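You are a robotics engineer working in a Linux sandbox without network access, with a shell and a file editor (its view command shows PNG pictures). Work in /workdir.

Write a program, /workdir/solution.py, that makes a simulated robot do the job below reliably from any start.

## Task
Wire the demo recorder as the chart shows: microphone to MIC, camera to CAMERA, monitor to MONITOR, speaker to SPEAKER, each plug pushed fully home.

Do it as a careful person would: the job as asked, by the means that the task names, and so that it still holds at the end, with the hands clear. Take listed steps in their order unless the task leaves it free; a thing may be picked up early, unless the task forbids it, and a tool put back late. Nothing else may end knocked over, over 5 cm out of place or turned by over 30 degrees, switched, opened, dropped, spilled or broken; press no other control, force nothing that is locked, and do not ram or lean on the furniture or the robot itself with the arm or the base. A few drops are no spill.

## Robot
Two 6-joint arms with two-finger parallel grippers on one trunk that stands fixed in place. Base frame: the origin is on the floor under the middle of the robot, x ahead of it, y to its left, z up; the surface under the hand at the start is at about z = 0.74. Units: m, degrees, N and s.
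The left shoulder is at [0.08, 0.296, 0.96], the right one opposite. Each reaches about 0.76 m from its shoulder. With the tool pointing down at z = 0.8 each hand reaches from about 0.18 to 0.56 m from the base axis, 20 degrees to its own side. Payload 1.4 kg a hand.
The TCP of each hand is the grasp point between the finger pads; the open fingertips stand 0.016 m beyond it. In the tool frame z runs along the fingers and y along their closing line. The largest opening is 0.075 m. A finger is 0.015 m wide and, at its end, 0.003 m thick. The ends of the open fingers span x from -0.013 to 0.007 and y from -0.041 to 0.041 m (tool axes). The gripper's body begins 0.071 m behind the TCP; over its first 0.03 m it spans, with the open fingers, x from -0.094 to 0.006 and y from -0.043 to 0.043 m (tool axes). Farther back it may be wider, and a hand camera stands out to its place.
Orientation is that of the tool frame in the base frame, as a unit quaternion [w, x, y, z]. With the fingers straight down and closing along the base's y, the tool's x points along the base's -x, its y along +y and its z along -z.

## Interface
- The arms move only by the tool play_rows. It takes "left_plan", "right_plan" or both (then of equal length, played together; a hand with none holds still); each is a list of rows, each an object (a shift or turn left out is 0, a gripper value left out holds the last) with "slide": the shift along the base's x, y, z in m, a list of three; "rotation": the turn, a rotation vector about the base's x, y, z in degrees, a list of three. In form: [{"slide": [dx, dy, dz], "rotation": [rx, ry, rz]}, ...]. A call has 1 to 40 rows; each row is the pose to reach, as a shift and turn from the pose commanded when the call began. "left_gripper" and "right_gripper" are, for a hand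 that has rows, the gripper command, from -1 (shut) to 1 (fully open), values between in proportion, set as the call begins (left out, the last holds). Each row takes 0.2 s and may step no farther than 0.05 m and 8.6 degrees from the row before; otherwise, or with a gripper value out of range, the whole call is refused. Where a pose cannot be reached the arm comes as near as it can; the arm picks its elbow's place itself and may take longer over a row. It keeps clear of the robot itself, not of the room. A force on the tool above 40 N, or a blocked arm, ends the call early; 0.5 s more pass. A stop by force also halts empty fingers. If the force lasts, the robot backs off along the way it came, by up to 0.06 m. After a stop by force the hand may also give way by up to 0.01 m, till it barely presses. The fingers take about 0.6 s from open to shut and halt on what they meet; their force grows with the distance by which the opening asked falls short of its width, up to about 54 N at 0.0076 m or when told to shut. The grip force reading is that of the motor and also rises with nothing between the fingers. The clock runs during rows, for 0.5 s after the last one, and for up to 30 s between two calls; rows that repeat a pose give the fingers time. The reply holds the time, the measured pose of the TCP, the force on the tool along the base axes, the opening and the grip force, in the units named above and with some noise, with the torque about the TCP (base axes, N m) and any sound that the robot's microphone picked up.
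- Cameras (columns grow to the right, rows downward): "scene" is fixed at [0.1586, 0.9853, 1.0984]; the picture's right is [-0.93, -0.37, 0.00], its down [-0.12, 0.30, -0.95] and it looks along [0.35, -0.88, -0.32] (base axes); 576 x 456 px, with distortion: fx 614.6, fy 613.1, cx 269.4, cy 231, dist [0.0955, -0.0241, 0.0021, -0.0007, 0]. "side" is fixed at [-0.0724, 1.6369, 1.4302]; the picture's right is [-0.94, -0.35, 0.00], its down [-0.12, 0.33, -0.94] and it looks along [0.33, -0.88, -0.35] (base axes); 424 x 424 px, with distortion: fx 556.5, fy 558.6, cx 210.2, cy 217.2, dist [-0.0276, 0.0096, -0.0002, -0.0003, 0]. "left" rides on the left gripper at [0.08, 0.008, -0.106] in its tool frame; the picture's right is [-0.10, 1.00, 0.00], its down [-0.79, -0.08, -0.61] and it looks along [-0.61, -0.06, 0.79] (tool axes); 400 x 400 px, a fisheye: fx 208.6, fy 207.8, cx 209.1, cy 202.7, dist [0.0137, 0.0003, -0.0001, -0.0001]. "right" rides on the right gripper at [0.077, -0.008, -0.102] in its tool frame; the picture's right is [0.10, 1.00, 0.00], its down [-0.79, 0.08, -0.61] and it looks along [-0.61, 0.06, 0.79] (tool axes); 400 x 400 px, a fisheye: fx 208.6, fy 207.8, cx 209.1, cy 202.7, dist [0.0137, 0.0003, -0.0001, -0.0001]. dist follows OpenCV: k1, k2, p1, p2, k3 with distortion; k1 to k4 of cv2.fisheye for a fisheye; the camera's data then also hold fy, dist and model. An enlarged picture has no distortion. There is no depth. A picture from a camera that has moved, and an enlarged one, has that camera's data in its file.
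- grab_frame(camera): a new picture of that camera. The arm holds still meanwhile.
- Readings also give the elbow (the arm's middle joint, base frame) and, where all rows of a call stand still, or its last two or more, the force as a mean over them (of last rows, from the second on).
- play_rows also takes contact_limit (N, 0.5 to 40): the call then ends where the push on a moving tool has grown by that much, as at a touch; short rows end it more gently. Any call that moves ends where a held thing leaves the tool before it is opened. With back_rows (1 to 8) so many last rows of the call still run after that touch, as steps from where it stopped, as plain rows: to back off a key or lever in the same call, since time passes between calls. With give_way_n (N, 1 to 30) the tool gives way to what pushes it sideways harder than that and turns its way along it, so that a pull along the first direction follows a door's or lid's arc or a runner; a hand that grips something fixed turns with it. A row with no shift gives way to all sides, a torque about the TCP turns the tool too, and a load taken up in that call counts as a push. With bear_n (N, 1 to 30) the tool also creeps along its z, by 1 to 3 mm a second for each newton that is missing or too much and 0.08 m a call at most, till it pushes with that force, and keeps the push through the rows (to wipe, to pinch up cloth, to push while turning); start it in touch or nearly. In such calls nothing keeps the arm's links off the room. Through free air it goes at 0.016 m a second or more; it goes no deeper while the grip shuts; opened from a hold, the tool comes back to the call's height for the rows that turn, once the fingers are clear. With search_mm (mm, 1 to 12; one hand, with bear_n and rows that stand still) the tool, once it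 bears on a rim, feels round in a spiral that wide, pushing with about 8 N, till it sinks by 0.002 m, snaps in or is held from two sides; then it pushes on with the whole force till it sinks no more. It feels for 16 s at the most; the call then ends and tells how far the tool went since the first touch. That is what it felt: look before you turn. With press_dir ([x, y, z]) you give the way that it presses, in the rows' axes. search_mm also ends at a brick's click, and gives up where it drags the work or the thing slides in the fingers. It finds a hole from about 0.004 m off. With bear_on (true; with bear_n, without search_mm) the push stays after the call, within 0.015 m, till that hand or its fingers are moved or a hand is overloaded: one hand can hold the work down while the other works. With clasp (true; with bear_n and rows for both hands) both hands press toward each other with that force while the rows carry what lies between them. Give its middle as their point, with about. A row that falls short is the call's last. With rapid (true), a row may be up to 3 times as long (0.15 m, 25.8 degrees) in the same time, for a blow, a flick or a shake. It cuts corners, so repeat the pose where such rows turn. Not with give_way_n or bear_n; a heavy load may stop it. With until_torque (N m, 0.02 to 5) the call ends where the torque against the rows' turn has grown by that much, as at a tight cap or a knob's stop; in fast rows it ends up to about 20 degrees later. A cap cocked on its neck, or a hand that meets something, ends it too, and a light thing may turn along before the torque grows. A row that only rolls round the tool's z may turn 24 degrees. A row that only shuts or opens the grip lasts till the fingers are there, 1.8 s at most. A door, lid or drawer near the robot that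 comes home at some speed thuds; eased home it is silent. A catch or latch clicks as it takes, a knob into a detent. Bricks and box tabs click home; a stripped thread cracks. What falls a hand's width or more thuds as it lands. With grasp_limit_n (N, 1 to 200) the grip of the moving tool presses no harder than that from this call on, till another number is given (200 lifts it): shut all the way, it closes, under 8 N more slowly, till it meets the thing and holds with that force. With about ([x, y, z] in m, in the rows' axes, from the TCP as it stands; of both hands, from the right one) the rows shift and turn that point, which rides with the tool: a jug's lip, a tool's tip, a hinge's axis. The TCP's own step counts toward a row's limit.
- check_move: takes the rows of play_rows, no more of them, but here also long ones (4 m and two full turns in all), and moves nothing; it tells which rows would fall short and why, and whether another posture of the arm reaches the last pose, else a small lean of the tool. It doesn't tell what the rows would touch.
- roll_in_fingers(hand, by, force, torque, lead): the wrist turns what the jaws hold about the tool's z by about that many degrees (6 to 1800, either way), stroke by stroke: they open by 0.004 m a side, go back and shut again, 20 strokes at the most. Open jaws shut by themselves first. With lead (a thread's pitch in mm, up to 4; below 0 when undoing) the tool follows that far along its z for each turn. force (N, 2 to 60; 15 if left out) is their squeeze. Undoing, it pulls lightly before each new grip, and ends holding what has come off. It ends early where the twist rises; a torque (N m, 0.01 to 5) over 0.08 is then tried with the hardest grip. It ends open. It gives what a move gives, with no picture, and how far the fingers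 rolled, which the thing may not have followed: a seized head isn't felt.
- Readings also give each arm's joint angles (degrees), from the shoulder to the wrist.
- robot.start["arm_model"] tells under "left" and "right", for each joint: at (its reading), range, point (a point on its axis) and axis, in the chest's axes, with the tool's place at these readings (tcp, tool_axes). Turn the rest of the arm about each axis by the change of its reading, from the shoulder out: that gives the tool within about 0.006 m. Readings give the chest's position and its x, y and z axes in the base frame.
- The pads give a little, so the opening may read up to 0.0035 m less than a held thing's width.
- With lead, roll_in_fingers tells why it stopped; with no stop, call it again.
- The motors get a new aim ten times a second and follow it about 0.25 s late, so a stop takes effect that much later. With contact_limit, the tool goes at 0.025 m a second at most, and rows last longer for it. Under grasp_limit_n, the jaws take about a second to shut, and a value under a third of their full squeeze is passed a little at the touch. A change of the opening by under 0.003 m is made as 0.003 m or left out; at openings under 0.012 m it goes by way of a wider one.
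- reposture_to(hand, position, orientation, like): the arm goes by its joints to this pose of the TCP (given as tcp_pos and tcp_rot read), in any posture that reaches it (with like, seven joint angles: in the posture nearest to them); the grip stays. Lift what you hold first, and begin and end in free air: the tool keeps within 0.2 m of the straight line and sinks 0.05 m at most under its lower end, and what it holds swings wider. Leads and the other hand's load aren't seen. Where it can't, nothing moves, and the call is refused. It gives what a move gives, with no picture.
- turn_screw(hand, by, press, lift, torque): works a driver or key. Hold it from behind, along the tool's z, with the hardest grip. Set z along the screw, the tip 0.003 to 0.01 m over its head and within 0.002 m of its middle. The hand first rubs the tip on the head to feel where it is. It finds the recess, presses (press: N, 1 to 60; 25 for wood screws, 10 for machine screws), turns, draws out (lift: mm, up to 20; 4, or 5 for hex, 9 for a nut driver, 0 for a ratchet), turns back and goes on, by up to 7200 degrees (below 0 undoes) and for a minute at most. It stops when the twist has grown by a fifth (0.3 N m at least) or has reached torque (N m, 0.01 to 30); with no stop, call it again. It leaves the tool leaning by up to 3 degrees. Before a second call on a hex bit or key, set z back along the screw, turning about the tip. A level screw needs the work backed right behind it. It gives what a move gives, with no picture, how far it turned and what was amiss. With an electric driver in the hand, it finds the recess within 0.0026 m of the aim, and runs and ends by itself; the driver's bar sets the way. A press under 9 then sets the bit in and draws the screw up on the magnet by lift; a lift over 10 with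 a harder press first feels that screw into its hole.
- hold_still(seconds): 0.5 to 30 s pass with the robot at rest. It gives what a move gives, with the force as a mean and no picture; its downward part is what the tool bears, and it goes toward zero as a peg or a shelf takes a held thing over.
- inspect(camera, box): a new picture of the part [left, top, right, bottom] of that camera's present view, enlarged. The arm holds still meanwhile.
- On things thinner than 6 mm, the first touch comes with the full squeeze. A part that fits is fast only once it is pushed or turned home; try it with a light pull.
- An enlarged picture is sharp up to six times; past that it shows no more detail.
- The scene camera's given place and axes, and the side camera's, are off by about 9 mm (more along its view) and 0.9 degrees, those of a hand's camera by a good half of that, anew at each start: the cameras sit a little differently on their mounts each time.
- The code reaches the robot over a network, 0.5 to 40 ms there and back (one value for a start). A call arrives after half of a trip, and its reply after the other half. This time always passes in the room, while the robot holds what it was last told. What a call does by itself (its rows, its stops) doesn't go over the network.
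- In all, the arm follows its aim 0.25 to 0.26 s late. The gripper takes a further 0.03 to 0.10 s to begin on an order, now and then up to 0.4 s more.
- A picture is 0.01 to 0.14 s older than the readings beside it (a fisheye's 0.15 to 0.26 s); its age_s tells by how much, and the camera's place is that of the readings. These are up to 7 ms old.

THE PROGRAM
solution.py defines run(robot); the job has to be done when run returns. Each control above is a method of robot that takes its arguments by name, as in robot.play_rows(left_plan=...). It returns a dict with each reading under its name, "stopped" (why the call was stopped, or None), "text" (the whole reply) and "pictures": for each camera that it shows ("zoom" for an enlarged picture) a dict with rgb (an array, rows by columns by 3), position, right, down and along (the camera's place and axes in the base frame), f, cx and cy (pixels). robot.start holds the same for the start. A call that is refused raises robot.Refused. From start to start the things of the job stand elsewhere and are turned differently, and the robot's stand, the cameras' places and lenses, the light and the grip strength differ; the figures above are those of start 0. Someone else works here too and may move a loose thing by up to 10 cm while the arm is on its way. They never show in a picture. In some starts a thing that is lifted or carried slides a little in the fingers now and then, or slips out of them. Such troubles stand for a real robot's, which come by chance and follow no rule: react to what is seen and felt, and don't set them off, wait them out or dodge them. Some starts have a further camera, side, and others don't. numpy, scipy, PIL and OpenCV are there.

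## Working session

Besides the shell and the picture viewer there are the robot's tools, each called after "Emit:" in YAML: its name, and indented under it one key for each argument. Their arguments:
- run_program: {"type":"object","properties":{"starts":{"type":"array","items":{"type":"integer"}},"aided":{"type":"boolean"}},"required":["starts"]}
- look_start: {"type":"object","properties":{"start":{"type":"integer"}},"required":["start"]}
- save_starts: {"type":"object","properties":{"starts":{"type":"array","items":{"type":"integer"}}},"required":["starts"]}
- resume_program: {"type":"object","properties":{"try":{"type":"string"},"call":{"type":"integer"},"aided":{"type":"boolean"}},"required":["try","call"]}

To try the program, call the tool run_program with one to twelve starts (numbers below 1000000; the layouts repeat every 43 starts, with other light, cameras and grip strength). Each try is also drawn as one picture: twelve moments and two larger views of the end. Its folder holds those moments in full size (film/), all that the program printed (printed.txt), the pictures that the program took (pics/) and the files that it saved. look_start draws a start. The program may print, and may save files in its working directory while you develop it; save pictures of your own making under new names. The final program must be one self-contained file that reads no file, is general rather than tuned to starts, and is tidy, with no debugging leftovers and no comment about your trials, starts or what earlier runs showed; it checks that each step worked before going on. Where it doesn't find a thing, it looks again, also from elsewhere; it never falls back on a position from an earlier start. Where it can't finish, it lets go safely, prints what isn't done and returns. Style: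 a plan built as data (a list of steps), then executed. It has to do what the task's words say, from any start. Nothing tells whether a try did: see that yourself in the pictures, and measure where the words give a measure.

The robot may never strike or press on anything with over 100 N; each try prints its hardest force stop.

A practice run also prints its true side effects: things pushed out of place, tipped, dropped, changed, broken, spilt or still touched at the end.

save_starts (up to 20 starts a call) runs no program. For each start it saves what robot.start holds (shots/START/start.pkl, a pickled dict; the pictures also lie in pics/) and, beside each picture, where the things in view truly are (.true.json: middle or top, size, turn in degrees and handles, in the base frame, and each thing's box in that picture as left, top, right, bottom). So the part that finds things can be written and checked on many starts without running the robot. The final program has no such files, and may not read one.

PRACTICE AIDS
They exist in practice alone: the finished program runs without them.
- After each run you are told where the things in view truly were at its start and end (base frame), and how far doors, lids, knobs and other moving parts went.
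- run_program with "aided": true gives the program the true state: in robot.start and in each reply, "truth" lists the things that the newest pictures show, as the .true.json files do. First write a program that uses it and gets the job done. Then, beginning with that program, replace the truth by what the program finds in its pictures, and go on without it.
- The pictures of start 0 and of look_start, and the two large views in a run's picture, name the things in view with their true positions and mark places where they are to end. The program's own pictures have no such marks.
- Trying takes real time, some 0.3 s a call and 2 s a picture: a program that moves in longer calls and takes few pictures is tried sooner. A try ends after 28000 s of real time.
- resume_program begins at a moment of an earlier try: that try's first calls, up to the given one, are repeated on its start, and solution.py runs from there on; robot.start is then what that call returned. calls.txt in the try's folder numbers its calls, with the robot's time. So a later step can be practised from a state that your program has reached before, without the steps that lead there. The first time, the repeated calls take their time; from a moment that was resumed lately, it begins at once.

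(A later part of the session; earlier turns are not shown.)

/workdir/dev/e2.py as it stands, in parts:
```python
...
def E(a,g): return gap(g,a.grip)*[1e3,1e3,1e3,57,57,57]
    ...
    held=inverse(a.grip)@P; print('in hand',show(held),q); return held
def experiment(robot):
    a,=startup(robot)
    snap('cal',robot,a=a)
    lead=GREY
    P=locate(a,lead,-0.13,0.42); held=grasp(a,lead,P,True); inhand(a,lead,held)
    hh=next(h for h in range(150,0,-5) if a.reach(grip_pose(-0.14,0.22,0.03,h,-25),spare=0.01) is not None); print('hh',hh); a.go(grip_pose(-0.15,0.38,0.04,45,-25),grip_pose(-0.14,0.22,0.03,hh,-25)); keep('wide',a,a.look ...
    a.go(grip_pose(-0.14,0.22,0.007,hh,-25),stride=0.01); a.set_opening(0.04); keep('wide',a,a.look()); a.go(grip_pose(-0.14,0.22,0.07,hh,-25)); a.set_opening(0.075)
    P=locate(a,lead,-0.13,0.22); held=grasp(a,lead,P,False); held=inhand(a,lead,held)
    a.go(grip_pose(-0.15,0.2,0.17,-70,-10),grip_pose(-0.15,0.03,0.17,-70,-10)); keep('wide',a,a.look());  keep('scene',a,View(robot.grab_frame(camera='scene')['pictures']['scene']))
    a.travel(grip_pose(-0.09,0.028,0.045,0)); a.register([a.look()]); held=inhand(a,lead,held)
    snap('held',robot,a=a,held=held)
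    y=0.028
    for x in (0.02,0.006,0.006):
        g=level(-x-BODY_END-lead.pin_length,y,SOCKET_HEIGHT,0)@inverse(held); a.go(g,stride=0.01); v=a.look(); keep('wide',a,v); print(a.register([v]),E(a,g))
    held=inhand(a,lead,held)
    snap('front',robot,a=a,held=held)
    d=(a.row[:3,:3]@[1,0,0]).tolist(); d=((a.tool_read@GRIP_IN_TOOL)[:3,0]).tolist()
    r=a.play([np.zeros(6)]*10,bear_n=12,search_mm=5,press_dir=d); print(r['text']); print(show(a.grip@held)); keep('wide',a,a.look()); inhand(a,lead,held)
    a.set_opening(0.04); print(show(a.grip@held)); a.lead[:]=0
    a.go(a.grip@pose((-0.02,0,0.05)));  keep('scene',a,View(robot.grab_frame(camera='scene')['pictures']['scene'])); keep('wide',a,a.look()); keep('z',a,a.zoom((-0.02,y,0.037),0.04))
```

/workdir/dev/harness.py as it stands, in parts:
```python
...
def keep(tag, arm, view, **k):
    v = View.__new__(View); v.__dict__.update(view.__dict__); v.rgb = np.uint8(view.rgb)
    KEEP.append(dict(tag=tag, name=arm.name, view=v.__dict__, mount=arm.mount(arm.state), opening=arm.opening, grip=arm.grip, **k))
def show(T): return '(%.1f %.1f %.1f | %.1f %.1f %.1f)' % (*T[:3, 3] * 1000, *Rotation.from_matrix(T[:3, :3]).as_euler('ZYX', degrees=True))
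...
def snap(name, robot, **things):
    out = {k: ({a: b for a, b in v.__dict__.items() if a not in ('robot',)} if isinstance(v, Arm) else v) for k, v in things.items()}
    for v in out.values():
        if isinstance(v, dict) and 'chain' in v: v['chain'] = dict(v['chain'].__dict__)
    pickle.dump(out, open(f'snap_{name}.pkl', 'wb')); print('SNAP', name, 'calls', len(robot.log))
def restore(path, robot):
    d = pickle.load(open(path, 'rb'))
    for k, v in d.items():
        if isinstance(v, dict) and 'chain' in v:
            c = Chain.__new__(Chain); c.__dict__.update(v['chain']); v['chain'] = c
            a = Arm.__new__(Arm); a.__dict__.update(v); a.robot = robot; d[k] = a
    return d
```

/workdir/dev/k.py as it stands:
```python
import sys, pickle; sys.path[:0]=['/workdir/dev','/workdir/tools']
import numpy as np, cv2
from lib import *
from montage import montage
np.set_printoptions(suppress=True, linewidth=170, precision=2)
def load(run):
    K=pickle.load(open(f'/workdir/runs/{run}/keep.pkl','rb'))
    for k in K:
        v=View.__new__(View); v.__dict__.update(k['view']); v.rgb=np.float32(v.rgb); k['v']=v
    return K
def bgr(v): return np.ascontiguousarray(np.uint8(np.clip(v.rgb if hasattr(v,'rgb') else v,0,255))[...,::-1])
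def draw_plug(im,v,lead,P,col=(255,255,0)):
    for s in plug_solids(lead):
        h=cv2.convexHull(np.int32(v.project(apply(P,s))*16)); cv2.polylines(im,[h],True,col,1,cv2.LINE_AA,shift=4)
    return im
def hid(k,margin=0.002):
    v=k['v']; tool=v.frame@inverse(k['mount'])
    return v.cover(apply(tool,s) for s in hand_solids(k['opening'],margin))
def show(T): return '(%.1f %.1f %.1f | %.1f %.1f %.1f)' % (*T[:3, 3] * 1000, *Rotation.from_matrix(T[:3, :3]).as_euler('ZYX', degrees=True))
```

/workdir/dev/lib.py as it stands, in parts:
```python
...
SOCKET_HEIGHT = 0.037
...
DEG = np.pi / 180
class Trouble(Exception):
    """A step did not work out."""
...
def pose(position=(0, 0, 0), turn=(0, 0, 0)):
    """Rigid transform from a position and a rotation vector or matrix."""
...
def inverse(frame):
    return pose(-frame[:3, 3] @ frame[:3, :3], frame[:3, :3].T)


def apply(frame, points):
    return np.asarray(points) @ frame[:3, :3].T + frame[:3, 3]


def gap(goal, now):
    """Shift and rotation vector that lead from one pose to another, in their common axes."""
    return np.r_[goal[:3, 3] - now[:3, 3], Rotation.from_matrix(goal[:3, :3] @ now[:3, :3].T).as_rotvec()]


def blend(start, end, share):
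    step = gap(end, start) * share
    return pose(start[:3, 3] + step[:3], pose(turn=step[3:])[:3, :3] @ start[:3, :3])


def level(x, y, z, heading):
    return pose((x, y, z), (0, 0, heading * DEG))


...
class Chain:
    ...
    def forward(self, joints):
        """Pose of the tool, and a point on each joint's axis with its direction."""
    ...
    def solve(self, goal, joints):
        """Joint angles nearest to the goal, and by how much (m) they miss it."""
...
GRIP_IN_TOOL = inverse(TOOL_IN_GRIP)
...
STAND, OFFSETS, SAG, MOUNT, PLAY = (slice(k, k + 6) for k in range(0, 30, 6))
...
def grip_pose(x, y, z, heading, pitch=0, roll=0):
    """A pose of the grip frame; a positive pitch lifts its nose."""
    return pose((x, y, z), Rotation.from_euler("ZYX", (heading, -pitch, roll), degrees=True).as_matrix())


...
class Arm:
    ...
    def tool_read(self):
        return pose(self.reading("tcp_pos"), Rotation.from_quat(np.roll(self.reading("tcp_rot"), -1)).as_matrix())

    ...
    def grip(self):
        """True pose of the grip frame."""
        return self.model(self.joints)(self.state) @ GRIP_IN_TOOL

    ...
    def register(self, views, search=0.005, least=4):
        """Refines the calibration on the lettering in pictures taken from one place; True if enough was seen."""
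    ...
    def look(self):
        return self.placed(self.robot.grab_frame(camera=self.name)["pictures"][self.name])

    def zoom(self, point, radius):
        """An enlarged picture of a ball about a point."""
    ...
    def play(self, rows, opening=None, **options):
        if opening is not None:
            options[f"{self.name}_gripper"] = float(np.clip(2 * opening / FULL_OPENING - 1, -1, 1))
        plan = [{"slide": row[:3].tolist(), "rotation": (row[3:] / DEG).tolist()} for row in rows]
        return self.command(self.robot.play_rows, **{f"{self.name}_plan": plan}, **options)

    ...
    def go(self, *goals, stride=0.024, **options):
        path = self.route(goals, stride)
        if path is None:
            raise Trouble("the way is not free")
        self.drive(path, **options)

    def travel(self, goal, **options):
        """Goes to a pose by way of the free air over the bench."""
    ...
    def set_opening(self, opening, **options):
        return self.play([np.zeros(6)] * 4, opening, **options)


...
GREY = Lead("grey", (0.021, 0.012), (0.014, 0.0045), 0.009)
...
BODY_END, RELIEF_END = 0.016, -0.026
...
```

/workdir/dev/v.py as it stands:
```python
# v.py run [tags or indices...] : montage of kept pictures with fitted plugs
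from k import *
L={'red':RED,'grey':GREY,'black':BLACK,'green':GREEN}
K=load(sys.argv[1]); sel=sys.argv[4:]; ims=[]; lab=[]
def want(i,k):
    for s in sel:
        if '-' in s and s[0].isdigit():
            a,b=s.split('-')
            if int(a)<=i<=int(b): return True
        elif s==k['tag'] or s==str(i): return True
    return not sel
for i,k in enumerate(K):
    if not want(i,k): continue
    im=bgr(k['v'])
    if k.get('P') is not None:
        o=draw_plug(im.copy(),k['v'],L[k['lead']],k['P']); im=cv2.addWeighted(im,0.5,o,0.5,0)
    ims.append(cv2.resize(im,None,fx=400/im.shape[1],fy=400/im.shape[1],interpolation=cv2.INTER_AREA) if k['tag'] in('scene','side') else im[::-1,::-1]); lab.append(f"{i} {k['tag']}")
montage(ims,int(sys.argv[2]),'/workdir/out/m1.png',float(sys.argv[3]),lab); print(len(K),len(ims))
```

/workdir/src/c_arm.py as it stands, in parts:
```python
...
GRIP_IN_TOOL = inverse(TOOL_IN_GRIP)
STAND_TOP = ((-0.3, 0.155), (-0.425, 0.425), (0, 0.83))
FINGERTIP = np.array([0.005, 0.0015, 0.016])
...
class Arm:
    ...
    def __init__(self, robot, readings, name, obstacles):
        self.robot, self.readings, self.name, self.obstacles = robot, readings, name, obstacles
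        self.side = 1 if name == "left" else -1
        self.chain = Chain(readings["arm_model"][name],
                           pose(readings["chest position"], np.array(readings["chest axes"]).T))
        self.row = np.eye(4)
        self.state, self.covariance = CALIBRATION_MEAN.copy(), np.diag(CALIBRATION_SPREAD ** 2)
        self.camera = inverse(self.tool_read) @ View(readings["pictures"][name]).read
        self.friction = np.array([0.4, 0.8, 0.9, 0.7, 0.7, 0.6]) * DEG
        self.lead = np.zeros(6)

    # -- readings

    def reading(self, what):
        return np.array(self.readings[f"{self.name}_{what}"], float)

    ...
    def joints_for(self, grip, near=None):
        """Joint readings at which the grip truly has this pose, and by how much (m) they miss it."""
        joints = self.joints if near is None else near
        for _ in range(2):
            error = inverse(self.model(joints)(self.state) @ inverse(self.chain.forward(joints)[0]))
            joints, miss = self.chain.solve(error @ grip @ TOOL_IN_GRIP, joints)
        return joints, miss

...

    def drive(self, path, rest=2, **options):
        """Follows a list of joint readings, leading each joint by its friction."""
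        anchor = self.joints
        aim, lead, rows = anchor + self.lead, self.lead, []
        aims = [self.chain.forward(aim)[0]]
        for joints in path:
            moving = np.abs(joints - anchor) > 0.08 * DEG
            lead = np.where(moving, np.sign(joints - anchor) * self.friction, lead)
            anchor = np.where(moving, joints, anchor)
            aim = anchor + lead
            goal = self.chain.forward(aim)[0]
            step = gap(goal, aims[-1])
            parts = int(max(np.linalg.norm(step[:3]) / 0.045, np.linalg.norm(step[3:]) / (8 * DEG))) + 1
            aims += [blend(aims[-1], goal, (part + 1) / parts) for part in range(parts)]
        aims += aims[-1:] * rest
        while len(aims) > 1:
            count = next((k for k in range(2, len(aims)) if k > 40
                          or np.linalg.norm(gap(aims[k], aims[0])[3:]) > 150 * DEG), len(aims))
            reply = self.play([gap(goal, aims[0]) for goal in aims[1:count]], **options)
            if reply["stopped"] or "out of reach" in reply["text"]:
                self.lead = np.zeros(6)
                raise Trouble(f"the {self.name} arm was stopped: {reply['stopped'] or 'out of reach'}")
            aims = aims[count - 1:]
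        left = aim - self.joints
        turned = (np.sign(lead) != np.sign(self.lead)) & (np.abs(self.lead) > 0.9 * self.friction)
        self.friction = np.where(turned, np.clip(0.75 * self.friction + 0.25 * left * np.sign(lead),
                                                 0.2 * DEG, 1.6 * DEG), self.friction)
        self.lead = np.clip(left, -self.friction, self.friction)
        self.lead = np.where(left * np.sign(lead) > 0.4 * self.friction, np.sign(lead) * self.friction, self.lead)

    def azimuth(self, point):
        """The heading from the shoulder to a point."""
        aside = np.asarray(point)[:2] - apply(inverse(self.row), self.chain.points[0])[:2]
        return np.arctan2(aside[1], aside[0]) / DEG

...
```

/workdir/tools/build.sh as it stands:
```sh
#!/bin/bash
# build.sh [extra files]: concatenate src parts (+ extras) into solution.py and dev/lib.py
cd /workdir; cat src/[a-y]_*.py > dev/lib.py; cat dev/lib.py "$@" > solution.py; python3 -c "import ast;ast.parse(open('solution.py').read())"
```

Emit:
run_program:
  starts: [0]
  aided: true

```text
start 0: the program ran to its end; ended at 109 s after 65 calls; force stops 0; side effects: none; picture: runs/015_start0/film.png
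truly, at the start (base frame, m): red microphone lead middle [0.521, 0.453, 0.744]; red microphone plug middle [0.376, 0.438, 0.747], turned 86.0 degrees; red microphone plug middle [0.663, 0.417, 0.747], turned -94.0 degrees; grey video lead middle [0.442, 0.537, 0.743]; grey video plug middle [0.312, 0.5, 0.746], turned 95.0 degrees; grey video plug middle [0.578, 0.524, 0.746], turned -85.0 degrees; black video lead middle [0.49, -0.385, 0.743]; black video plug middle [0.354, -0.389, 0.746], turned 102.0 degrees; black video plug middle [0.615, -0.332, 0.746], turned -78.0 degrees; green speaker lead middle [0.576, -0.308, 0.743]; green speaker plug middle [0.447, -0.268, 0.746], turned 83.0 degrees; green speaker plug middle [0.716, -0.303, 0.746], turned -97.0 degrees; wiring chart middle [0.717, 0.096, 0.873], turned -96.0 degrees
truly, at the end (base frame, m): red microphone lead middle [0.521, 0.453, 0.744]; red microphone plug middle [0.375, 0.438, 0.747], turned 87.0 degrees; red microphone plug middle [0.663, 0.417, 0.747], turned -94.0 degrees; grey video lead middle [0.308, 0.156, 0.743]; grey video plug middle [0.423, 0.113, 0.746], turned -106.0 degrees; grey video plug middle [0.265, 0.274, 0.746], turned 24.0 degrees; black video lead middle [0.49, -0.385, 0.743]; black video plug middle [0.354, -0.389, 0.746], turned 102.0 degrees; black video plug middle [0.615, -0.332, 0.746], turned -78.0 degrees; green speaker lead middle [0.576, -0.308, 0.743]; green speaker plug middle [0.447, -0.268, 0.746], turned 83.0 degrees; green speaker plug middle [0.716, -0.303, 0.746], turned -97.0 degrees; wiring chart middle [0.717, 0.096, 0.873], turned -96.0 degrees
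0 0.0)
True
tips True
True corr [ 2.06  0.97  2.87 -0.01  0.2   0.34]
True corr [ 1.42 -4.27  0.88 -1.11  0.43  0.22]
True corr [ 0.66 -1.5  -0.   -0.06  1.01  0.16]
True corr [-0.59  0.   -1.29 -0.05  0.21  0.06]
True corr [ 1.1  -1.49 -0.13 -0.   -0.29 -0.12]
SNAP cal calls 15
[('(-137.9 414.3 4.6 | -174.5 2.5 -1.3)', np.float64(0.91)), ('(-138.1 414.4 5.5 | 5.6 -1.8 1.9)', np.float64(0.66))]
reg True
pre (-137.4 414.1 3.4 | -174.8 -1.3 -2.4) 0.8390804597701149
None down [-0.56  0.59  0.37 -0.19  0.05  0.16] [0.1 0.2 2.7]
shut 0.0201 54.2 [-0.5   0.37  0.69 -0.3   0.16  0.03]
held guess (0.4 0.4 -1.9 | -180.0 23.5 -2.1)
lift 0.0201
in hand (5.0 -0.1 -3.6 | 179.5 22.8 -0.2) 0.8717948717948718
hh 120
[('(-145.3 219.4 5.7 | -83.3 -0.9 4.0)', np.float64(0.88)), ('(-145.2 219.6 5.6 | 96.6 -0.9 -0.2)', np.float64(0.75))]
reg True
pre (-145.3 221.7 5.4 | -83.8 -1.0 3.4) 0.15053763440860216
None down [ 1.13  0.17 -0.5   0.07 -0.07 -0.03] [ 0.4 -1.   1.9]
shut 0.0202 54.0 [ 1.63  0.39 -0.04  0.23 -0.21  0.01]
held guess (5.8 1.7 1.6 | 0.0 -0.7 4.2)
lift 0.0201
in hand (5.8 1.7 1.6 | 0.0 -0.7 4.2) 0.0
in hand (5.6 0.6 2.8 | 1.5 -11.5 1.7) 0.6666666666666666
SNAP held calls 50
True [ 0.62  4.08 -1.46  0.03  0.42  0.61]
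True [ 0.52  0.67  0.17  0.08 -0.1   0.23]
True [-0.06  0.99  0.22  0.03  0.03 -0.11]
in hand (5.7 0.2 2.7 | 1.8 -14.9 1.5) 0.5945945945945946
SNAP front calls 57
   [58 play_rows] the left tool went since the first touch: [0.0014, 0.0021, 0.0092]
clock: 105.3
left_tcp_pos: [0.4208, 0.1118, 0.7879]
left_tcp_rot: [0.095, 0.041, 0.994, 0.026]
left_force: [-14.4, 6.7, 4.7]
left_mean force: [-11.64, 3.07, 5.45]
left_moment: [-0.27, -0.38, -0.07]
left_width: 0.02
left_finger_force: 53.7
left_joint angles: [28.2, 41.0, 0.0, 93.0, 37.4, 97.4, 22.8]
left_elbow: [0.23, 0.2089, 1.1589]
right_tcp_pos: [0.2857, -0.4216, 0.982]
right_tcp_rot: [-0.008, 0.004, 1.0, 0.002]
right_force: [-0.2, 1.1, -0.6]
right_mean force: [0.04, 0.02, 0.03]
right_moment: [0.0, 0.01, 0.01]
right_width: 0.075
right_finger_force: 0.1
right_joint angles: [-24.2, 6.0, 0.0, 98.0, 76.9, 90.2, -23.7]
right_elbow: [0.103, -0.319, 1.2229]
left joints allow a turn about the tool's z of: [140.0, -90.0]
the left tool went since the first touch: [0.0014, 0.0021, 0.0092]
chest position: [-0.0001, 0.0, 0.9601]
chest axes: [[1.0, 0.0, 0.0003], [0.0, 1.0, 0.0], [-0.0003, 0.0, 1.0]]
(-20.7 32.1 31.8 | 0.3 7.2 5.6)
in hand (4.2 0.2 5.0 | 3.5 -28.9 1.7) 0.6388888888888888
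(-20.2 39.4 33.2 | 0.3 7.3 7.3)
```

```bash
cd /workdir/dev && python3 v.py 015_start0 4 0.9 4-30
```

```text
22 18
```

View /workdir/out/m1.png

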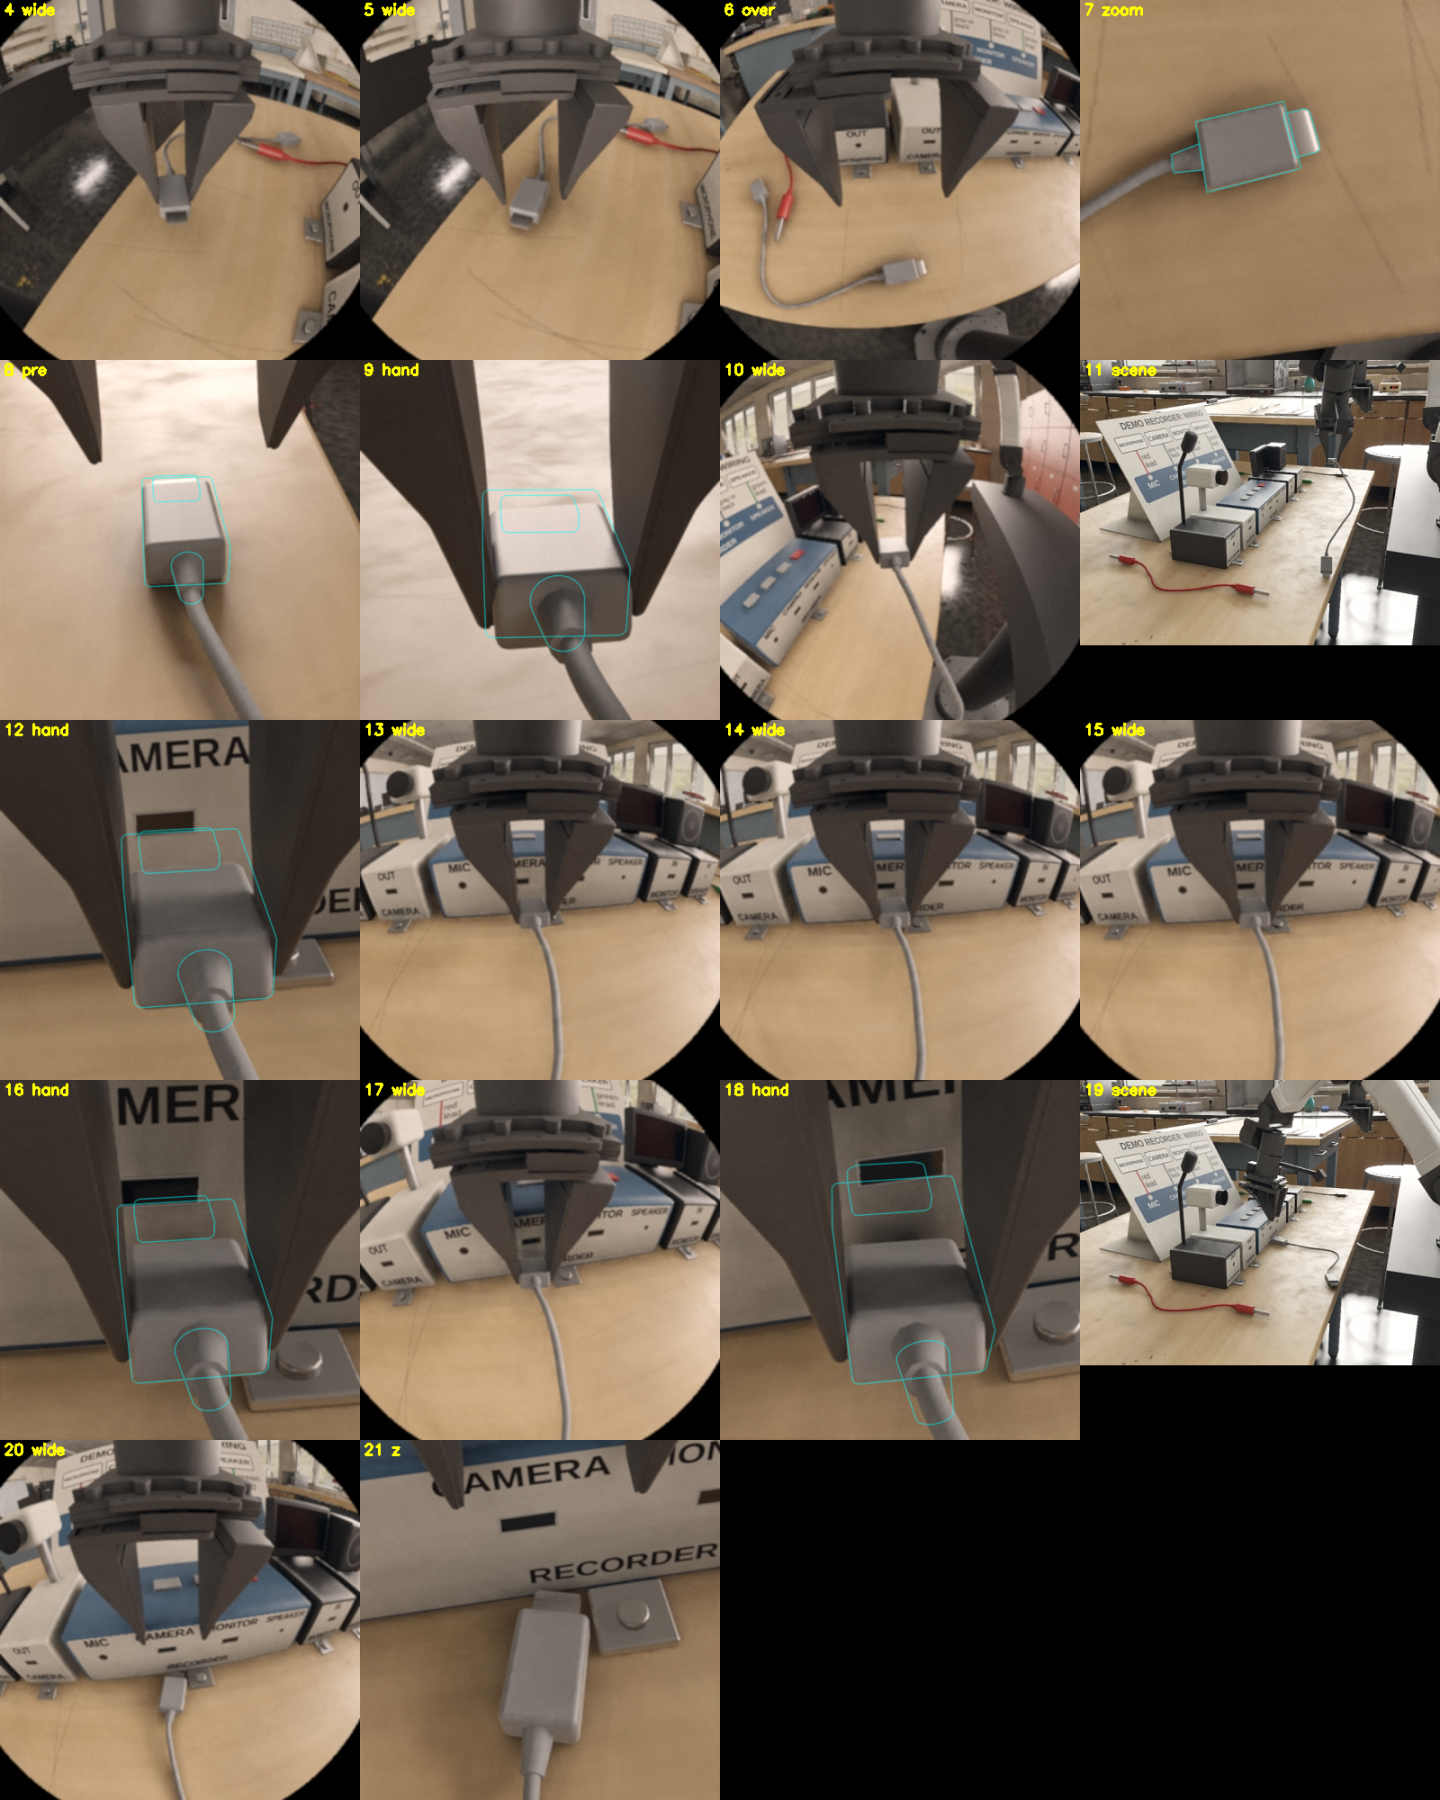

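```bash
cd /workdir
python3 - <<'EOF'
s=open('/workdir/dev/e2.py').read()
open('/workdir/dev/common.py','w').write(s[:s.index('def experiment')])
EOF
cat > dev/e4.py <<'EOF'
def experiment(robot):
    d=restore('/workdir/runs/015_start0/snap_held.pkl',robot); a=d['a']; lead=GREY
    held=pose((0.006,0,0.0))
    y=0.056
    for x in (0.02,0.003):
        g=level(-x-BODY_END-lead.pin_length,y,SOCKET_HEIGHT,0)@inverse(held); a.go(g,stride=0.01); v=a.look(); print(a.register([v]),E(a,g))
    # press on blank panel with plain rows
    q0=a.joints; aim0=a.chain.forward(q0+a.lead)[0]; prev=aim0; rec=[]
    for s in (0.005,0.01,0.015,0.02,0.03,0.04,0.03,0.02,0.01,0.0,-0.01):
        aim=pose((s,0,0))@aim0; st=gap(aim,prev); r=a.play([st*0.5,st,st,st,st]); prev=aim
        qa=a.chain.solve(aim,a.joints)[0]; T,pts,ax=a.chain.forward(a.joints); J=np.vstack([np.cross(ax,T[:3,3]-pts).T,ax.T])
        tau=-J.T@np.r_[r['left_mean force'],r['left_moment']]
        print('%.3f'%s,'dq',(qa-a.joints)/DEG,'tau',tau,'F',np.array(r['left_mean force']),show(a.grip@held@pose((0.025,0,0))),r['stopped'])
        rec.append((qa-a.joints,tau))
        if s==0.04:
            b=a.grip; v=a.look(); keep('wide',a,v); st=a.state.copy(),a.covariance.copy(); a.covariance[PLAY,PLAY]+=np.diag([0.003]*3+[2*DEG]*3)**2; print(a.register([v],0.015),'corr',gap(a.grip,b)*[1e3,1e3,1e3,57,57,57]); a.state,a.covariance=st
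    D,T=np.array([r[0] for r in rec]),np.array([r[1] for r in rec])
    print('K',[np.polyfit(D[:,k],T[:,k],1).round(2) for k in range(6)])
    a.lead[:]=0
    y=0.028
    for x in (0.03,0.02,0.004,0.004):
        g=level(-x-BODY_END-lead.pin_length,y,SOCKET_HEIGHT,0)@inverse(held); a.go(g,stride=0.01); v=a.look(); print(a.register([v]),E(a,g))
    keep('z',a,a.zoom(apply(a.grip@held,(0.008,0,0)),0.03),P=a.grip@held,lead='grey')
    snap('front',robot,a=a,held=held)
    d=((a.tool_read@GRIP_IN_TOOL)[:3,0]).tolist()
    r=a.play([np.zeros(6)]*10,bear_n=12,search_mm=5,press_dir=d); print(r['left_mean force'],show(a.grip@held@pose((0.025,0,0)))); keep('wide',a,a.look()); keep('z',a,a.zoom(apply(a.grip@held,(0.008,0,0)),0.03),P=a.grip@held,lead='grey')
    r=a.play([np.zeros(6)]*3); print(r['left_mean force'],show(a.grip@held@pose((0.025,0,0))))
    a.set_opening(0.04); print(show(a.grip@held)); a.lead[:]=0
    a.go(a.grip@pose((-0.02,0,0.05))); keep('wide',a,a.look()); keep('z',a,a.zoom((-0.02,y,0.037),0.04))
EOF
tools/build.sh dev/harness.py dev/common.py dev/e4.py
```

```text
(no output)
```

Emit:
resume_program:
  try: "015_start0"
  call: 50
  aided: true

```text
start 0: the program ran to its end; ended at 131 s after 33 calls; force stops 0; side effects: none; picture: runs/016_start0/film.png
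truly, at the start (base frame, m): red microphone lead middle [0.521, 0.453, 0.744]; red microphone plug middle [0.376, 0.438, 0.747], turned 86.0 degrees; red microphone plug middle [0.663, 0.417, 0.747], turned -94.0 degrees; grey video lead middle [0.442, 0.537, 0.743]; grey video plug middle [0.312, 0.5, 0.746], turned 95.0 degrees; grey video plug middle [0.578, 0.524, 0.746], turned -85.0 degrees; black video lead middle [0.49, -0.385, 0.743]; black video plug middle [0.354, -0.389, 0.746], turned 102.0 degrees; black video plug middle [0.615, -0.332, 0.746], turned -78.0 degrees; green speaker lead middle [0.576, -0.308, 0.743]; green speaker plug middle [0.447, -0.268, 0.746], turned 83.0 degrees; green speaker plug middle [0.716, -0.303, 0.746], turned -97.0 degrees; wiring chart middle [0.717, 0.096, 0.873], turned -96.0 degrees
truly, at the end (base frame, m): red microphone lead middle [0.521, 0.453, 0.744]; red microphone plug middle [0.375, 0.438, 0.747], turned 87.0 degrees; red microphone plug middle [0.663, 0.417, 0.747], turned -94.0 degrees; grey video lead middle [0.314, 0.158, 0.745]; grey video plug middle [0.428, 0.119, 0.771], turned -104.0 degrees; grey video plug middle [0.264, 0.273, 0.746], turned 28.0 degrees; black video lead middle [0.49, -0.385, 0.743]; black video plug middle [0.354, -0.389, 0.746], turned 102.0 degrees; black video plug middle [0.615, -0.332, 0.746], turned -78.0 degrees; green speaker lead middle [0.576, -0.308, 0.743]; green speaker plug middle [0.447, -0.268, 0.746], turned 83.0 degrees; green speaker plug middle [0.716, -0.303, 0.746], turned -97.0 degrees; wiring chart middle [0.717, 0.096, 0.873], turned -96.0 degrees
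True [ 1.83  3.46 -0.29 -0.22  0.03  0.61]
True [-0.33  0.48  0.04 -0.09  0.2   0.23]
0.005 dq [-0.54  0.64 -0.75  0.24 -0.53 -0.78] tau [-0.22 -0.48 -1.7  -0.98  0.01  0.03] F [-4.66  1.41  0.73] (-0.2 54.9 35.8 | -0.2 0.3 0.2) None
0.010 dq [-0.69  0.76 -1.19 -0.13 -0.34 -0.72] tau [-0.35 -0.61 -2.02 -1.15  0.08  0.04] F [-5.5   1.47  0.7 ] (0.3 55.5 33.7 | -0.4 1.0 0.4) None
0.015 dq [-0.85  0.77 -1.19 -1.26 -0.13 -0.86] tau [-0.42 -0.41 -2.01 -1.21  0.11 -0.02] F [-6.05  1.38  1.53] (0.3 55.9 31.6 | -0.5 2.0 0.7) None
0.020 dq [-0.81  0.62 -1.18 -2.22  0.32 -0.73] tau [-0.83 -0.56 -2.52 -1.51  0.31 -0.03] F [-7.82  1.1   1.72] (0.8 56.9 28.7 | -0.8 3.2 0.9) None
0.030 dq [-0.88  0.57 -1.61 -3.72  0.94 -0.72] tau [-0.97 -0.81 -2.94 -1.78  0.34 -0.04] F [-8.78  1.02  1.6 ] (1.1 58.7 23.6 | -1.0 5.2 1.2) None
0.040 dq [-0.99  0.59 -2.08 -5.07  1.55 -0.69] tau [-1.11 -0.96 -3.5  -2.18  0.4   0.  ] F [-10.31   1.37   2.11] (1.7 59.8 19.2 | -1.3 7.1 1.4) None
True corr [-1.78 -2.13 -0.76 -0.18  0.43 -0.25]
0.030 dq [-0.44 -0.86  0.45 -6.08  1.71 -0.3 ] tau [-0.89 -0.01 -0.5  -0.44  0.39 -0.09] F [-2.49 -1.5   1.11] (1.5 59.5 19.5 | -1.2 7.1 1.5) None
0.020 dq [ 0.05 -1.93  0.57 -3.43  1.75  0.13] tau [-0.29 -0.26  0.64  0.43  0.2  -0.03] F [ 2.35 -1.78 -1.79] (0.9 59.2 17.0 | -1.2 5.6 1.0) None
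0.010 dq [ 0.38 -1.82  0.84 -2.17  1.03  0.23] tau [-0.06 -0.1   0.91  0.56  0.11 -0.03] F [ 3.15 -1.5  -1.61] (-0.2 60.4 21.7 | -0.6 3.8 1.0) None
0.000 dq [ 0.42 -1.58  1.03 -0.76  0.42  0.19] tau [ 0.15 -0.04  1.21  0.77 -0.   -0.  ] F [ 4.17 -1.34 -1.97] (-2.0 58.8 27.2 | -0.3 1.9 0.6) None
-0.010 dq [ 0.64 -1.79  1.28 -0.9   0.48  0.38] tau [ 0.27 -0.1   1.1   0.71 -0.03  0.  ] F [ 4.08 -0.98 -2.06] (-10.8 59.9 26.8 | -0.3 2.0 0.8) None
K [array([37.61, -0.21]), array([-12.24,  -0.47]), array([82.67, -0.53]), array([ 7.54, -0.31]), array([7.42, 0.09]), array([-0.73, -0.02])]
True [ 0.79 -0.39 -1.83  0.13  0.7  -0.24]
True [ 4.77  3.27 -7.21  0.1   1.1   0.23]
True [-0.45  0.43 -0.19  0.32  0.3  -0.1 ]
True [-1.06  0.23 -0.22 -0.15 -0.27 -0.14]
SNAP front calls 25
   [26 play_rows] the left tool went since the first touch: [0.0042, 0.0003, 0.0074]
[-11.59, 3.01, 6.8] (4.6 28.7 39.1 | -1.3 11.5 3.7)
[-14.88, 6.01, 9.53] (4.6 28.8 39.2 | -1.1 11.4 3.8)
(-6.1 22.9 43.7 | -0.5 8.4 2.9)
```

```bash
cd /workdir
python3 - <<'EOF'
p='/workdir/src/c_arm.py'; s=open(p).read()
i=s.index("    def drive(self"); j=s.index("    def azimuth")
s=s[:i]+'''    def follow(self, targets, rest=2, **options):
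        """Sends the motors through these aims (joint angles)."""
        aims = [self.chain.forward(self.aim)[0]]
        for self.aim in targets:
            goal = self.chain.forward(self.aim)[0]
            step = gap(goal, aims[-1])
            parts = int(max(np.linalg.norm(step[:3]) / 0.045, np.linalg.norm(step[3:]) / (8 * DEG))) + 1
            aims += [blend(aims[-1], goal, (part + 1) / parts) for part in range(parts)]
        aims += aims[-1:] * rest
        while len(aims) > 1:
            count = next((k for k in range(2, len(aims)) if k > 40
                          or np.linalg.norm(gap(aims[k], aims[0])[3:]) > 150 * DEG), len(aims))
            reply = self.play([gap(goal, aims[0]) for goal in aims[1:count]], **options)
            if reply["stopped"] or "out of reach" in reply["text"]:
                self.aim, self.lead = self.joints, np.zeros(6)
                raise Trouble(f"the {self.name} arm was stopped: {reply['stopped'] or 'out of reach'}")
            aims = aims[count - 1:]

    def led(self, path):
        """Aims for a list of joint readings: each joint is led by its friction in the way that it moves."""
        anchor, aims = self.joints, []
        for joints in path:
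            moving = np.abs(joints - anchor) > 0.08 * DEG
            self.lead = np.where(moving, np.sign(joints - anchor) * self.friction, self.lead)
            anchor = np.where(moving, joints, anchor)
            aims.append(anchor + self.lead)
        return aims

    def drive(self, path, **options):
        """Follows a list of joint readings through free air."""
        self.follow(self.led(path), **options)
        self.aim = self.joints + self.lead

    def strain(self, point, force):
        """How far the aim has to lie beyond the joints for this force (row frame) at a point of the hand."""
        _, points, axes = self.chain.forward(self.joints)
        to_read = self.tool_read @ GRIP_IN_TOOL @ inverse(self.grip)
        return np.cross(axes, apply(to_read, point) - points) @ to_read[:3, :3] @ force / STIFFNESS

'''+s[j:]
s=s.replace("        self.lead = np.zeros(6)\n\n    # -- readings","        self.aim, self.lead = self.joints, np.zeros(6)\n\n    # -- readings")
s=s.replace("STAND_TOP = ","STIFFNESS = np.array([80, 80, 80, 10, 10, 10])\nSTAND_TOP = ")
open(p,'w').write(s)
EOF
cat > dev/e5.py <<'EOF'
def experiment(robot):
    d=restore('/workdir/runs/015_start0/snap_held.pkl',robot); a=d['a']; lead=GREY; a.aim=a.joints+a.lead
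    a.friction=np.array([0.4, 0.8, 0.9, 0.7, 0.7, 0.6]) * DEG
    held=pose((0.006,0,0.0)); tip=held@pose((BODY_END+lead.pin_length,0,0))
    def G(x,y,z): return level(x,y,z,0)@inverse(tip)
    def rep(t): print(t,show(a.grip@tip),'F',a.reading('mean force'),'M',a.reading('moment'),'u',(a.aim-a.joints)/DEG)
    y,z=0.028,SOCKET_HEIGHT
    for x in (0.02,0.004):
        a.go(G(-x,y,z),stride=0.01); v=a.look(); print(a.register([v])); rep('air')
    keep('z',a,a.zoom(apply(a.grip@held,(0.008,0,0)),0.03),P=a.grip@held,lead='grey')
    def push(places,forces):
        u=a.strain((a.grip@tip)[:3,3],np.array([1.,0,0])); path=[a.joints]
        for p in places: path.append(a.joints_for(G(*p),path[-1])[0])
        a.follow([q+f*u for q,f in zip(a.led(path[1:]),forces)])
    push([(-0.002,y,z),(0,y,z),(0.001,y,z),(0.001,y,z)],[0,0,1.5,3]); rep('touch')
    if (a.grip@tip)[0,3]<0.002:
        t=np.linspace(0,1,36); R=0.006*t; ph=t*2*np.pi*3.5
        push([(0.001,y+r*np.cos(p),z+r*np.sin(p)) for r,p in zip(R,ph)]+[(0.001,y,z)],[3]*37); rep('spiral')
    keep('z',a,a.zoom(apply(a.grip@held,(0.008,0,0)),0.03),P=a.grip@held,lead='grey')
    f0=3
    for f in (5,8,11,14,18,22,26):
        p=(a.grip@tip)[:3,3]; push([p+(0.001,0,0)]*2,[(f+f0)/2,f]); rep('F%d'%f); f0=f
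    keep('z',a,a.zoom(apply(a.grip@held,(0.008,0,0)),0.03),P=a.grip@held,lead='grey'); keep('wide',a,a.look())
    p=(a.grip@tip)[:3,3]; a.follow(np.linspace(a.aim,a.joints,6)[1:]); a.lead[:]=0; rep('relax')
    a.set_opening(0.04); print(show(a.grip@tip))
    a.go(a.grip@pose((-0.02,0,0.05))); keep('wide',a,a.look()); keep('z',a,a.zoom((-0.02,y,0.037),0.04))
EOF
tools/build.sh dev/harness.py dev/common.py dev/e5.py
```

```text
(no output)
```

Emit:
resume_program:
  try: "015_start0"
  call: 50
  aided: true

```text
start 0: the program crashed; ended at 96 s after 14 calls; force stops 0; side effects: dr grey lead a is still touched; picture: runs/017_start0/film.png
truly, at the start (base frame, m): red microphone lead middle [0.521, 0.453, 0.744]; red microphone plug middle [0.376, 0.438, 0.747], turned 86.0 degrees; red microphone plug middle [0.663, 0.417, 0.747], turned -94.0 degrees; grey video lead middle [0.442, 0.537, 0.743]; grey video plug middle [0.312, 0.5, 0.746], turned 95.0 degrees; grey video plug middle [0.578, 0.524, 0.746], turned -85.0 degrees; black video lead middle [0.49, -0.385, 0.743]; black video plug middle [0.354, -0.389, 0.746], turned 102.0 degrees; black video plug middle [0.615, -0.332, 0.746], turned -78.0 degrees; green speaker lead middle [0.576, -0.308, 0.743]; green speaker plug middle [0.447, -0.268, 0.746], turned 83.0 degrees; green speaker plug middle [0.716, -0.303, 0.746], turned -97.0 degrees; wiring chart middle [0.717, 0.096, 0.873], turned -96.0 degrees
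truly, at the end (base frame, m): red microphone lead middle [0.521, 0.453, 0.744]; red microphone plug middle [0.375, 0.438, 0.747], turned 87.0 degrees; red microphone plug middle [0.663, 0.417, 0.747], turned -94.0 degrees; grey video lead middle [0.318, 0.153, 0.756]; grey video plug middle [0.433, 0.113, 0.781], turned -90.0 degrees; grey video plug middle [0.264, 0.272, 0.746], turned 30.0 degrees; black video lead middle [0.49, -0.385, 0.743]; black video plug middle [0.354, -0.389, 0.746], turned 102.0 degrees; black video plug middle [0.615, -0.332, 0.746], turned -78.0 degrees; green speaker lead middle [0.576, -0.308, 0.743]; green speaker plug middle [0.447, -0.268, 0.746], turned 83.0 degrees; green speaker plug middle [0.716, -0.303, 0.746], turned -97.0 degrees; wiring chart middle [0.717, 0.096, 0.873], turned -96.0 degrees
True
air (-21.4 23.0 37.7 | -0.5 0.1 0.1) F [-4.    1.66  1.22] M [0.05 0.02 0.07] u [-0.4  0.8 -0.9 -0.7 -0.7 -0.6]
True
air (-4.2 27.2 36.0 | -0.1 0.1 -0.2) F [-4.16  1.6   0.45] M [-0.07 -0.04  0.01] u [-0.4  0.8 -0.9  0.7 -0.7 -0.6]
touch (2.1 28.2 39.5 | -0.0 -0.5 0.1) F [-8.25  2.62  2.33] M [-0.03 -0.07  0.04] u [-0.87  0.78 -1.75 -2.7   0.29 -0.46]
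F5 (3.6 29.1 39.9 | 0.1 -0.1 0.1) F [-9.8   3.01  0.85] M [-0.01 -0.03  0.02] u [-0.99  0.26 -2.13 -5.25  1.37 -0.53]
F8 (4.9 29.9 40.8 | 0.1 -0.3 0.2) F [-10.96   1.81   0.5 ] M [0.03 0.07 0.07] u [-1.49  0.06 -3.12 -8.59  2.43 -0.53]
F11 (7.4 30.7 41.6 | 0.1 -0.5 0.2) F [-15.42   2.19  -0.34] M [-0.05  0.02  0.06] u [ -1.84  -0.4   -3.86 -11.8    3.61  -0.45]
F14 (10.4 31.4 42.1 | -0.1 -0.7 0.0) F [-17.39   2.64  -0.86] M [0.1  0.26 0.01] u [ -2.1   -0.71  -4.86 -14.86   5.05  -0.25]
   [12 play_rows] heard: snap
F18 (14.3 32.4 42.8 | 0.2 -1.0 -0.1) F [-21.85   2.73  -1.48] M [0.02 0.04 0.16] u [ -2.58  -1.17  -6.08 -19.15   6.43  -0.53]
F22 (16.1 33.1 43.3 | 0.5 -0.7 0.1) F [-29.21   3.58   0.5 ] M [ 0.01 -0.01  0.29] u [ -3.34  -1.55  -6.97 -24.62   7.72  -1.03]
   [14 play_rows] stops so far: 1 | stopped in row 4 (left hand): the arm was blocked; the commanded pose is now the measured one
Traceback (most recent call last):
  File "solution.py", line 845, in run
    try: experiment(robot)
         ~~~~~~~~~~^^^^^^^
  File "solution.py", line 913, in experiment
    p=(a.grip@tip)[:3,3]; push([p+(0.001,0,0)]*2,[(f+f0)/2,f]); rep('F%d'%f); f0=f
                          ~~~~^^^^^^^^^^^^^^^^^^^^^^^^^^^^^^^^
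  File "solution.py", line 905, in push
    a.follow([q+f*u for q,f in zip(a.led(path[1:]),forces)])
    ~~~~~~~~^^^^^^^^^^^^^^^^^^^^^^^^^^^^^^^^^^^^^^^^^^^^^^^^
  File "solution.py", line 597, in follow
    raise Trouble(f"the {self.name} arm was stopped: {reply['stopped'] or 'out of reach'}")
<run_path>.Trouble: the left arm was stopped: stopped in row 4 (left hand): the arm was blocked; the commanded pose is now the measured one
```

```bash
cd /workdir
python3 - <<'EOF'
p='/workdir/dev/e5.py'; s=open(p).read()
s=s.replace("for f in (5,8,11,14,18,22,26):","for f in (6,10,14,18,20):")
s=s.replace("    a.set_opening(0.04); print(show(a.grip@tip))","""    p=(a.grip@tip)[:3,3]; push([p-(0.002,0,0)]*2,[-1,-2]); rep('pull'); a.follow([a.joints]); a.lead[:]=0; rep('relax')
    a.set_opening(0.035); print(show(a.grip@tip)); a.aim=a.joints
    keep('z',a,a.zoom(apply(a.grip@held,(0.008,0,0)),0.03),P=level(-0.016,y,0.037,0),lead='grey')""")
s+='''    for g in (grip_pose(-0.05,y,0.09,0,-25),grip_pose(-0.06,y+0.04,0.08,-60,-10)):
        a.travel(g); v=a.look(); a.register([v]); keep('z',a,a.zoom((-0.015,y,0.037),0.03),P=level(-0.016,y,0.037,0),lead='grey')
    for pitch in (0,-32):
        a.travel(grip_pose(-0.08,0.3,0.02,0,pitch)); print(a.register([a.look()]))
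        for z in (0.008,0.005,0.002,-0.001,-0.004,-0.007):
            a.go(grip_pose(-0.08,0.3,z,0,pitch)); print(z,show(a.grip),a.reading('mean force'))
'''
open(p,'w').write(s)
EOF
tools/build.sh dev/harness.py dev/common.py dev/e5.py
```

```text
(no output)
```

Emit:
resume_program:
  try: "015_start0"
  call: 50
  aided: true

```text
start 0: the program crashed; ended at 128 s after 37 calls; force stops 1, the hardest at 40 N; side effects: none; picture: runs/018_start0/film.png
truly, at the start (base frame, m): red microphone lead middle [0.521, 0.453, 0.744]; red microphone plug middle [0.376, 0.438, 0.747], turned 86.0 degrees; red microphone plug middle [0.663, 0.417, 0.747], turned -94.0 degrees; grey video lead middle [0.442, 0.537, 0.743]; grey video plug middle [0.312, 0.5, 0.746], turned 95.0 degrees; grey video plug middle [0.578, 0.524, 0.746], turned -85.0 degrees; black video lead middle [0.49, -0.385, 0.743]; black video plug middle [0.354, -0.389, 0.746], turned 102.0 degrees; black video plug middle [0.615, -0.332, 0.746], turned -78.0 degrees; green speaker lead middle [0.576, -0.308, 0.743]; green speaker plug middle [0.447, -0.268, 0.746], turned 83.0 degrees; green speaker plug middle [0.716, -0.303, 0.746], turned -97.0 degrees; wiring chart middle [0.717, 0.096, 0.873], turned -96.0 degrees
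truly, at the end (base frame, m): red microphone lead middle [0.521, 0.453, 0.744]; red microphone plug middle [0.375, 0.438, 0.747], turned 87.0 degrees; red microphone plug middle [0.663, 0.417, 0.747], turned -94.0 degrees; grey video lead middle [0.318, 0.153, 0.755]; grey video plug middle [0.433, 0.113, 0.78], turned -90.0 degrees; grey video plug middle [0.264, 0.272, 0.746], turned 30.0 degrees; black video lead middle [0.49, -0.385, 0.743]; black video plug middle [0.354, -0.389, 0.746], turned 102.0 degrees; black video plug middle [0.615, -0.332, 0.746], turned -78.0 degrees; green speaker lead middle [0.576, -0.308, 0.743]; green speaker plug middle [0.447, -0.268, 0.746], turned 83.0 degrees; green speaker plug middle [0.716, -0.303, 0.746], turned -97.0 degrees
3   0.39] M [-0.03  0.01  0.05] u [ -1.68  -0.35  -3.5  -10.69   3.16  -0.53]
F14 (10.1 31.6 41.8 | 0.4 -0.6 -0.1) F [-16.96   2.16  -1.11] M [0.08 0.25 0.03] u [ -2.09  -0.74  -4.72 -15.07   4.94  -0.69]
   [12 play_rows] heard: snap
F18 (14.5 32.5 42.8 | 0.4 -1.1 -0.2) F [-21.7    2.53  -1.72] M [0.05 0.04 0.15] u [ -2.56  -1.16  -6.07 -19.08   6.42  -0.68]
F20 (15.2 33.1 42.9 | 0.6 -0.8 -0.3) F [-27.22   3.24   0.27] M [0.01 0.   0.31] u [ -3.06  -1.13  -6.98 -21.72   7.1   -1.15]
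relax (8.9 29.8 39.9 | 0.1 0.4 -0.4) F [-2.24 -0.47  1.62] M [-0.04 -0.11 -0.04] u [-0.51 -0.07 -0.03 -0.94  0.69 -0.39]
pull (6.9 26.7 39.9 | -0.2 -0.4 -0.5) F [ 5.1  -2.48 -0.48] M [ 0.    0.02 -0.09] u [ 0.35 -0.58  1.11  2.55 -0.06 -0.25]
relax (7.6 27.3 39.8 | -0.2 -0.7 -0.5) F [ 0.95 -0.01 -0.33] M [-0.04  0.04 -0.05] u [ 0.07  0.   -0.19  0.44 -0.08  0.13]
(7.7 27.5 39.8 | -0.2 -0.7 -0.4)
True
0.008 (-80.1 298.7 8.1 | -0.3 -0.1 -0.0) [ 0.94 -0.37  2.54]
0.005 (-78.3 300.1 6.3 | 0.0 -0.4 -0.0) [-2.35 -1.55  1.96]
0.002 (-80.0 300.7 3.2 | 0.2 -0.2 0.1) [-0.81 -0.67  7.14]
-0.001 (-79.3 298.9 2.9 | -0.2 -0.2 0.1) [-4.39 -0.09 12.15]
-0.004 (-80.0 300.9 2.2 | 0.2 -0.2 0.1) [-9.01 -1.82 23.77]
   [37 play_rows] stops so far: 1, the hardest at 40 N | stopped in row 5 (left hand): the force on the tool passed its limit at 40 N (the readings are from after the stop); the commanded pose is now the measured one
Traceback (most recent call last):
  File "solution.py", line 845, in run
    try: experiment(robot)
         ~~~~~~~~~~^^^^^^^
  File "solution.py", line 925, in experiment
    a.go(grip_pose(-0.08,0.3,z,0,pitch)); print(z,show(a.grip),a.reading('mean force'))
    ~~~~^^^^^^^^^^^^^^^^^^^^^^^^^^^^^^^^
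  File "solution.py", line 668, in go
    self.drive(path, **options)
    ~~~~~~~~~~^^^^^^^^^^^^^^^^^
  File "solution.py", line 612, in drive
    self.follow(self.led(path), **options)
    ~~~~~~~~~~~^^^^^^^^^^^^^^^^^^^^^^^^^^^
  File "solution.py", line 597, in follow
    raise Trouble(f"the {self.name} arm was stopped: {reply['stopped'] or 'out of reach'}")
<run_path>.Trouble: the left arm was stopped: stopped in row 5 (left hand): the force on the tool passed its limit at 40 N (the readings are from after the stop); the commanded pose is now the measured one
```

```bash
cd /workdir
cd dev && python3 v.py 018_start0 4 0.9
```

```text
9 9
```

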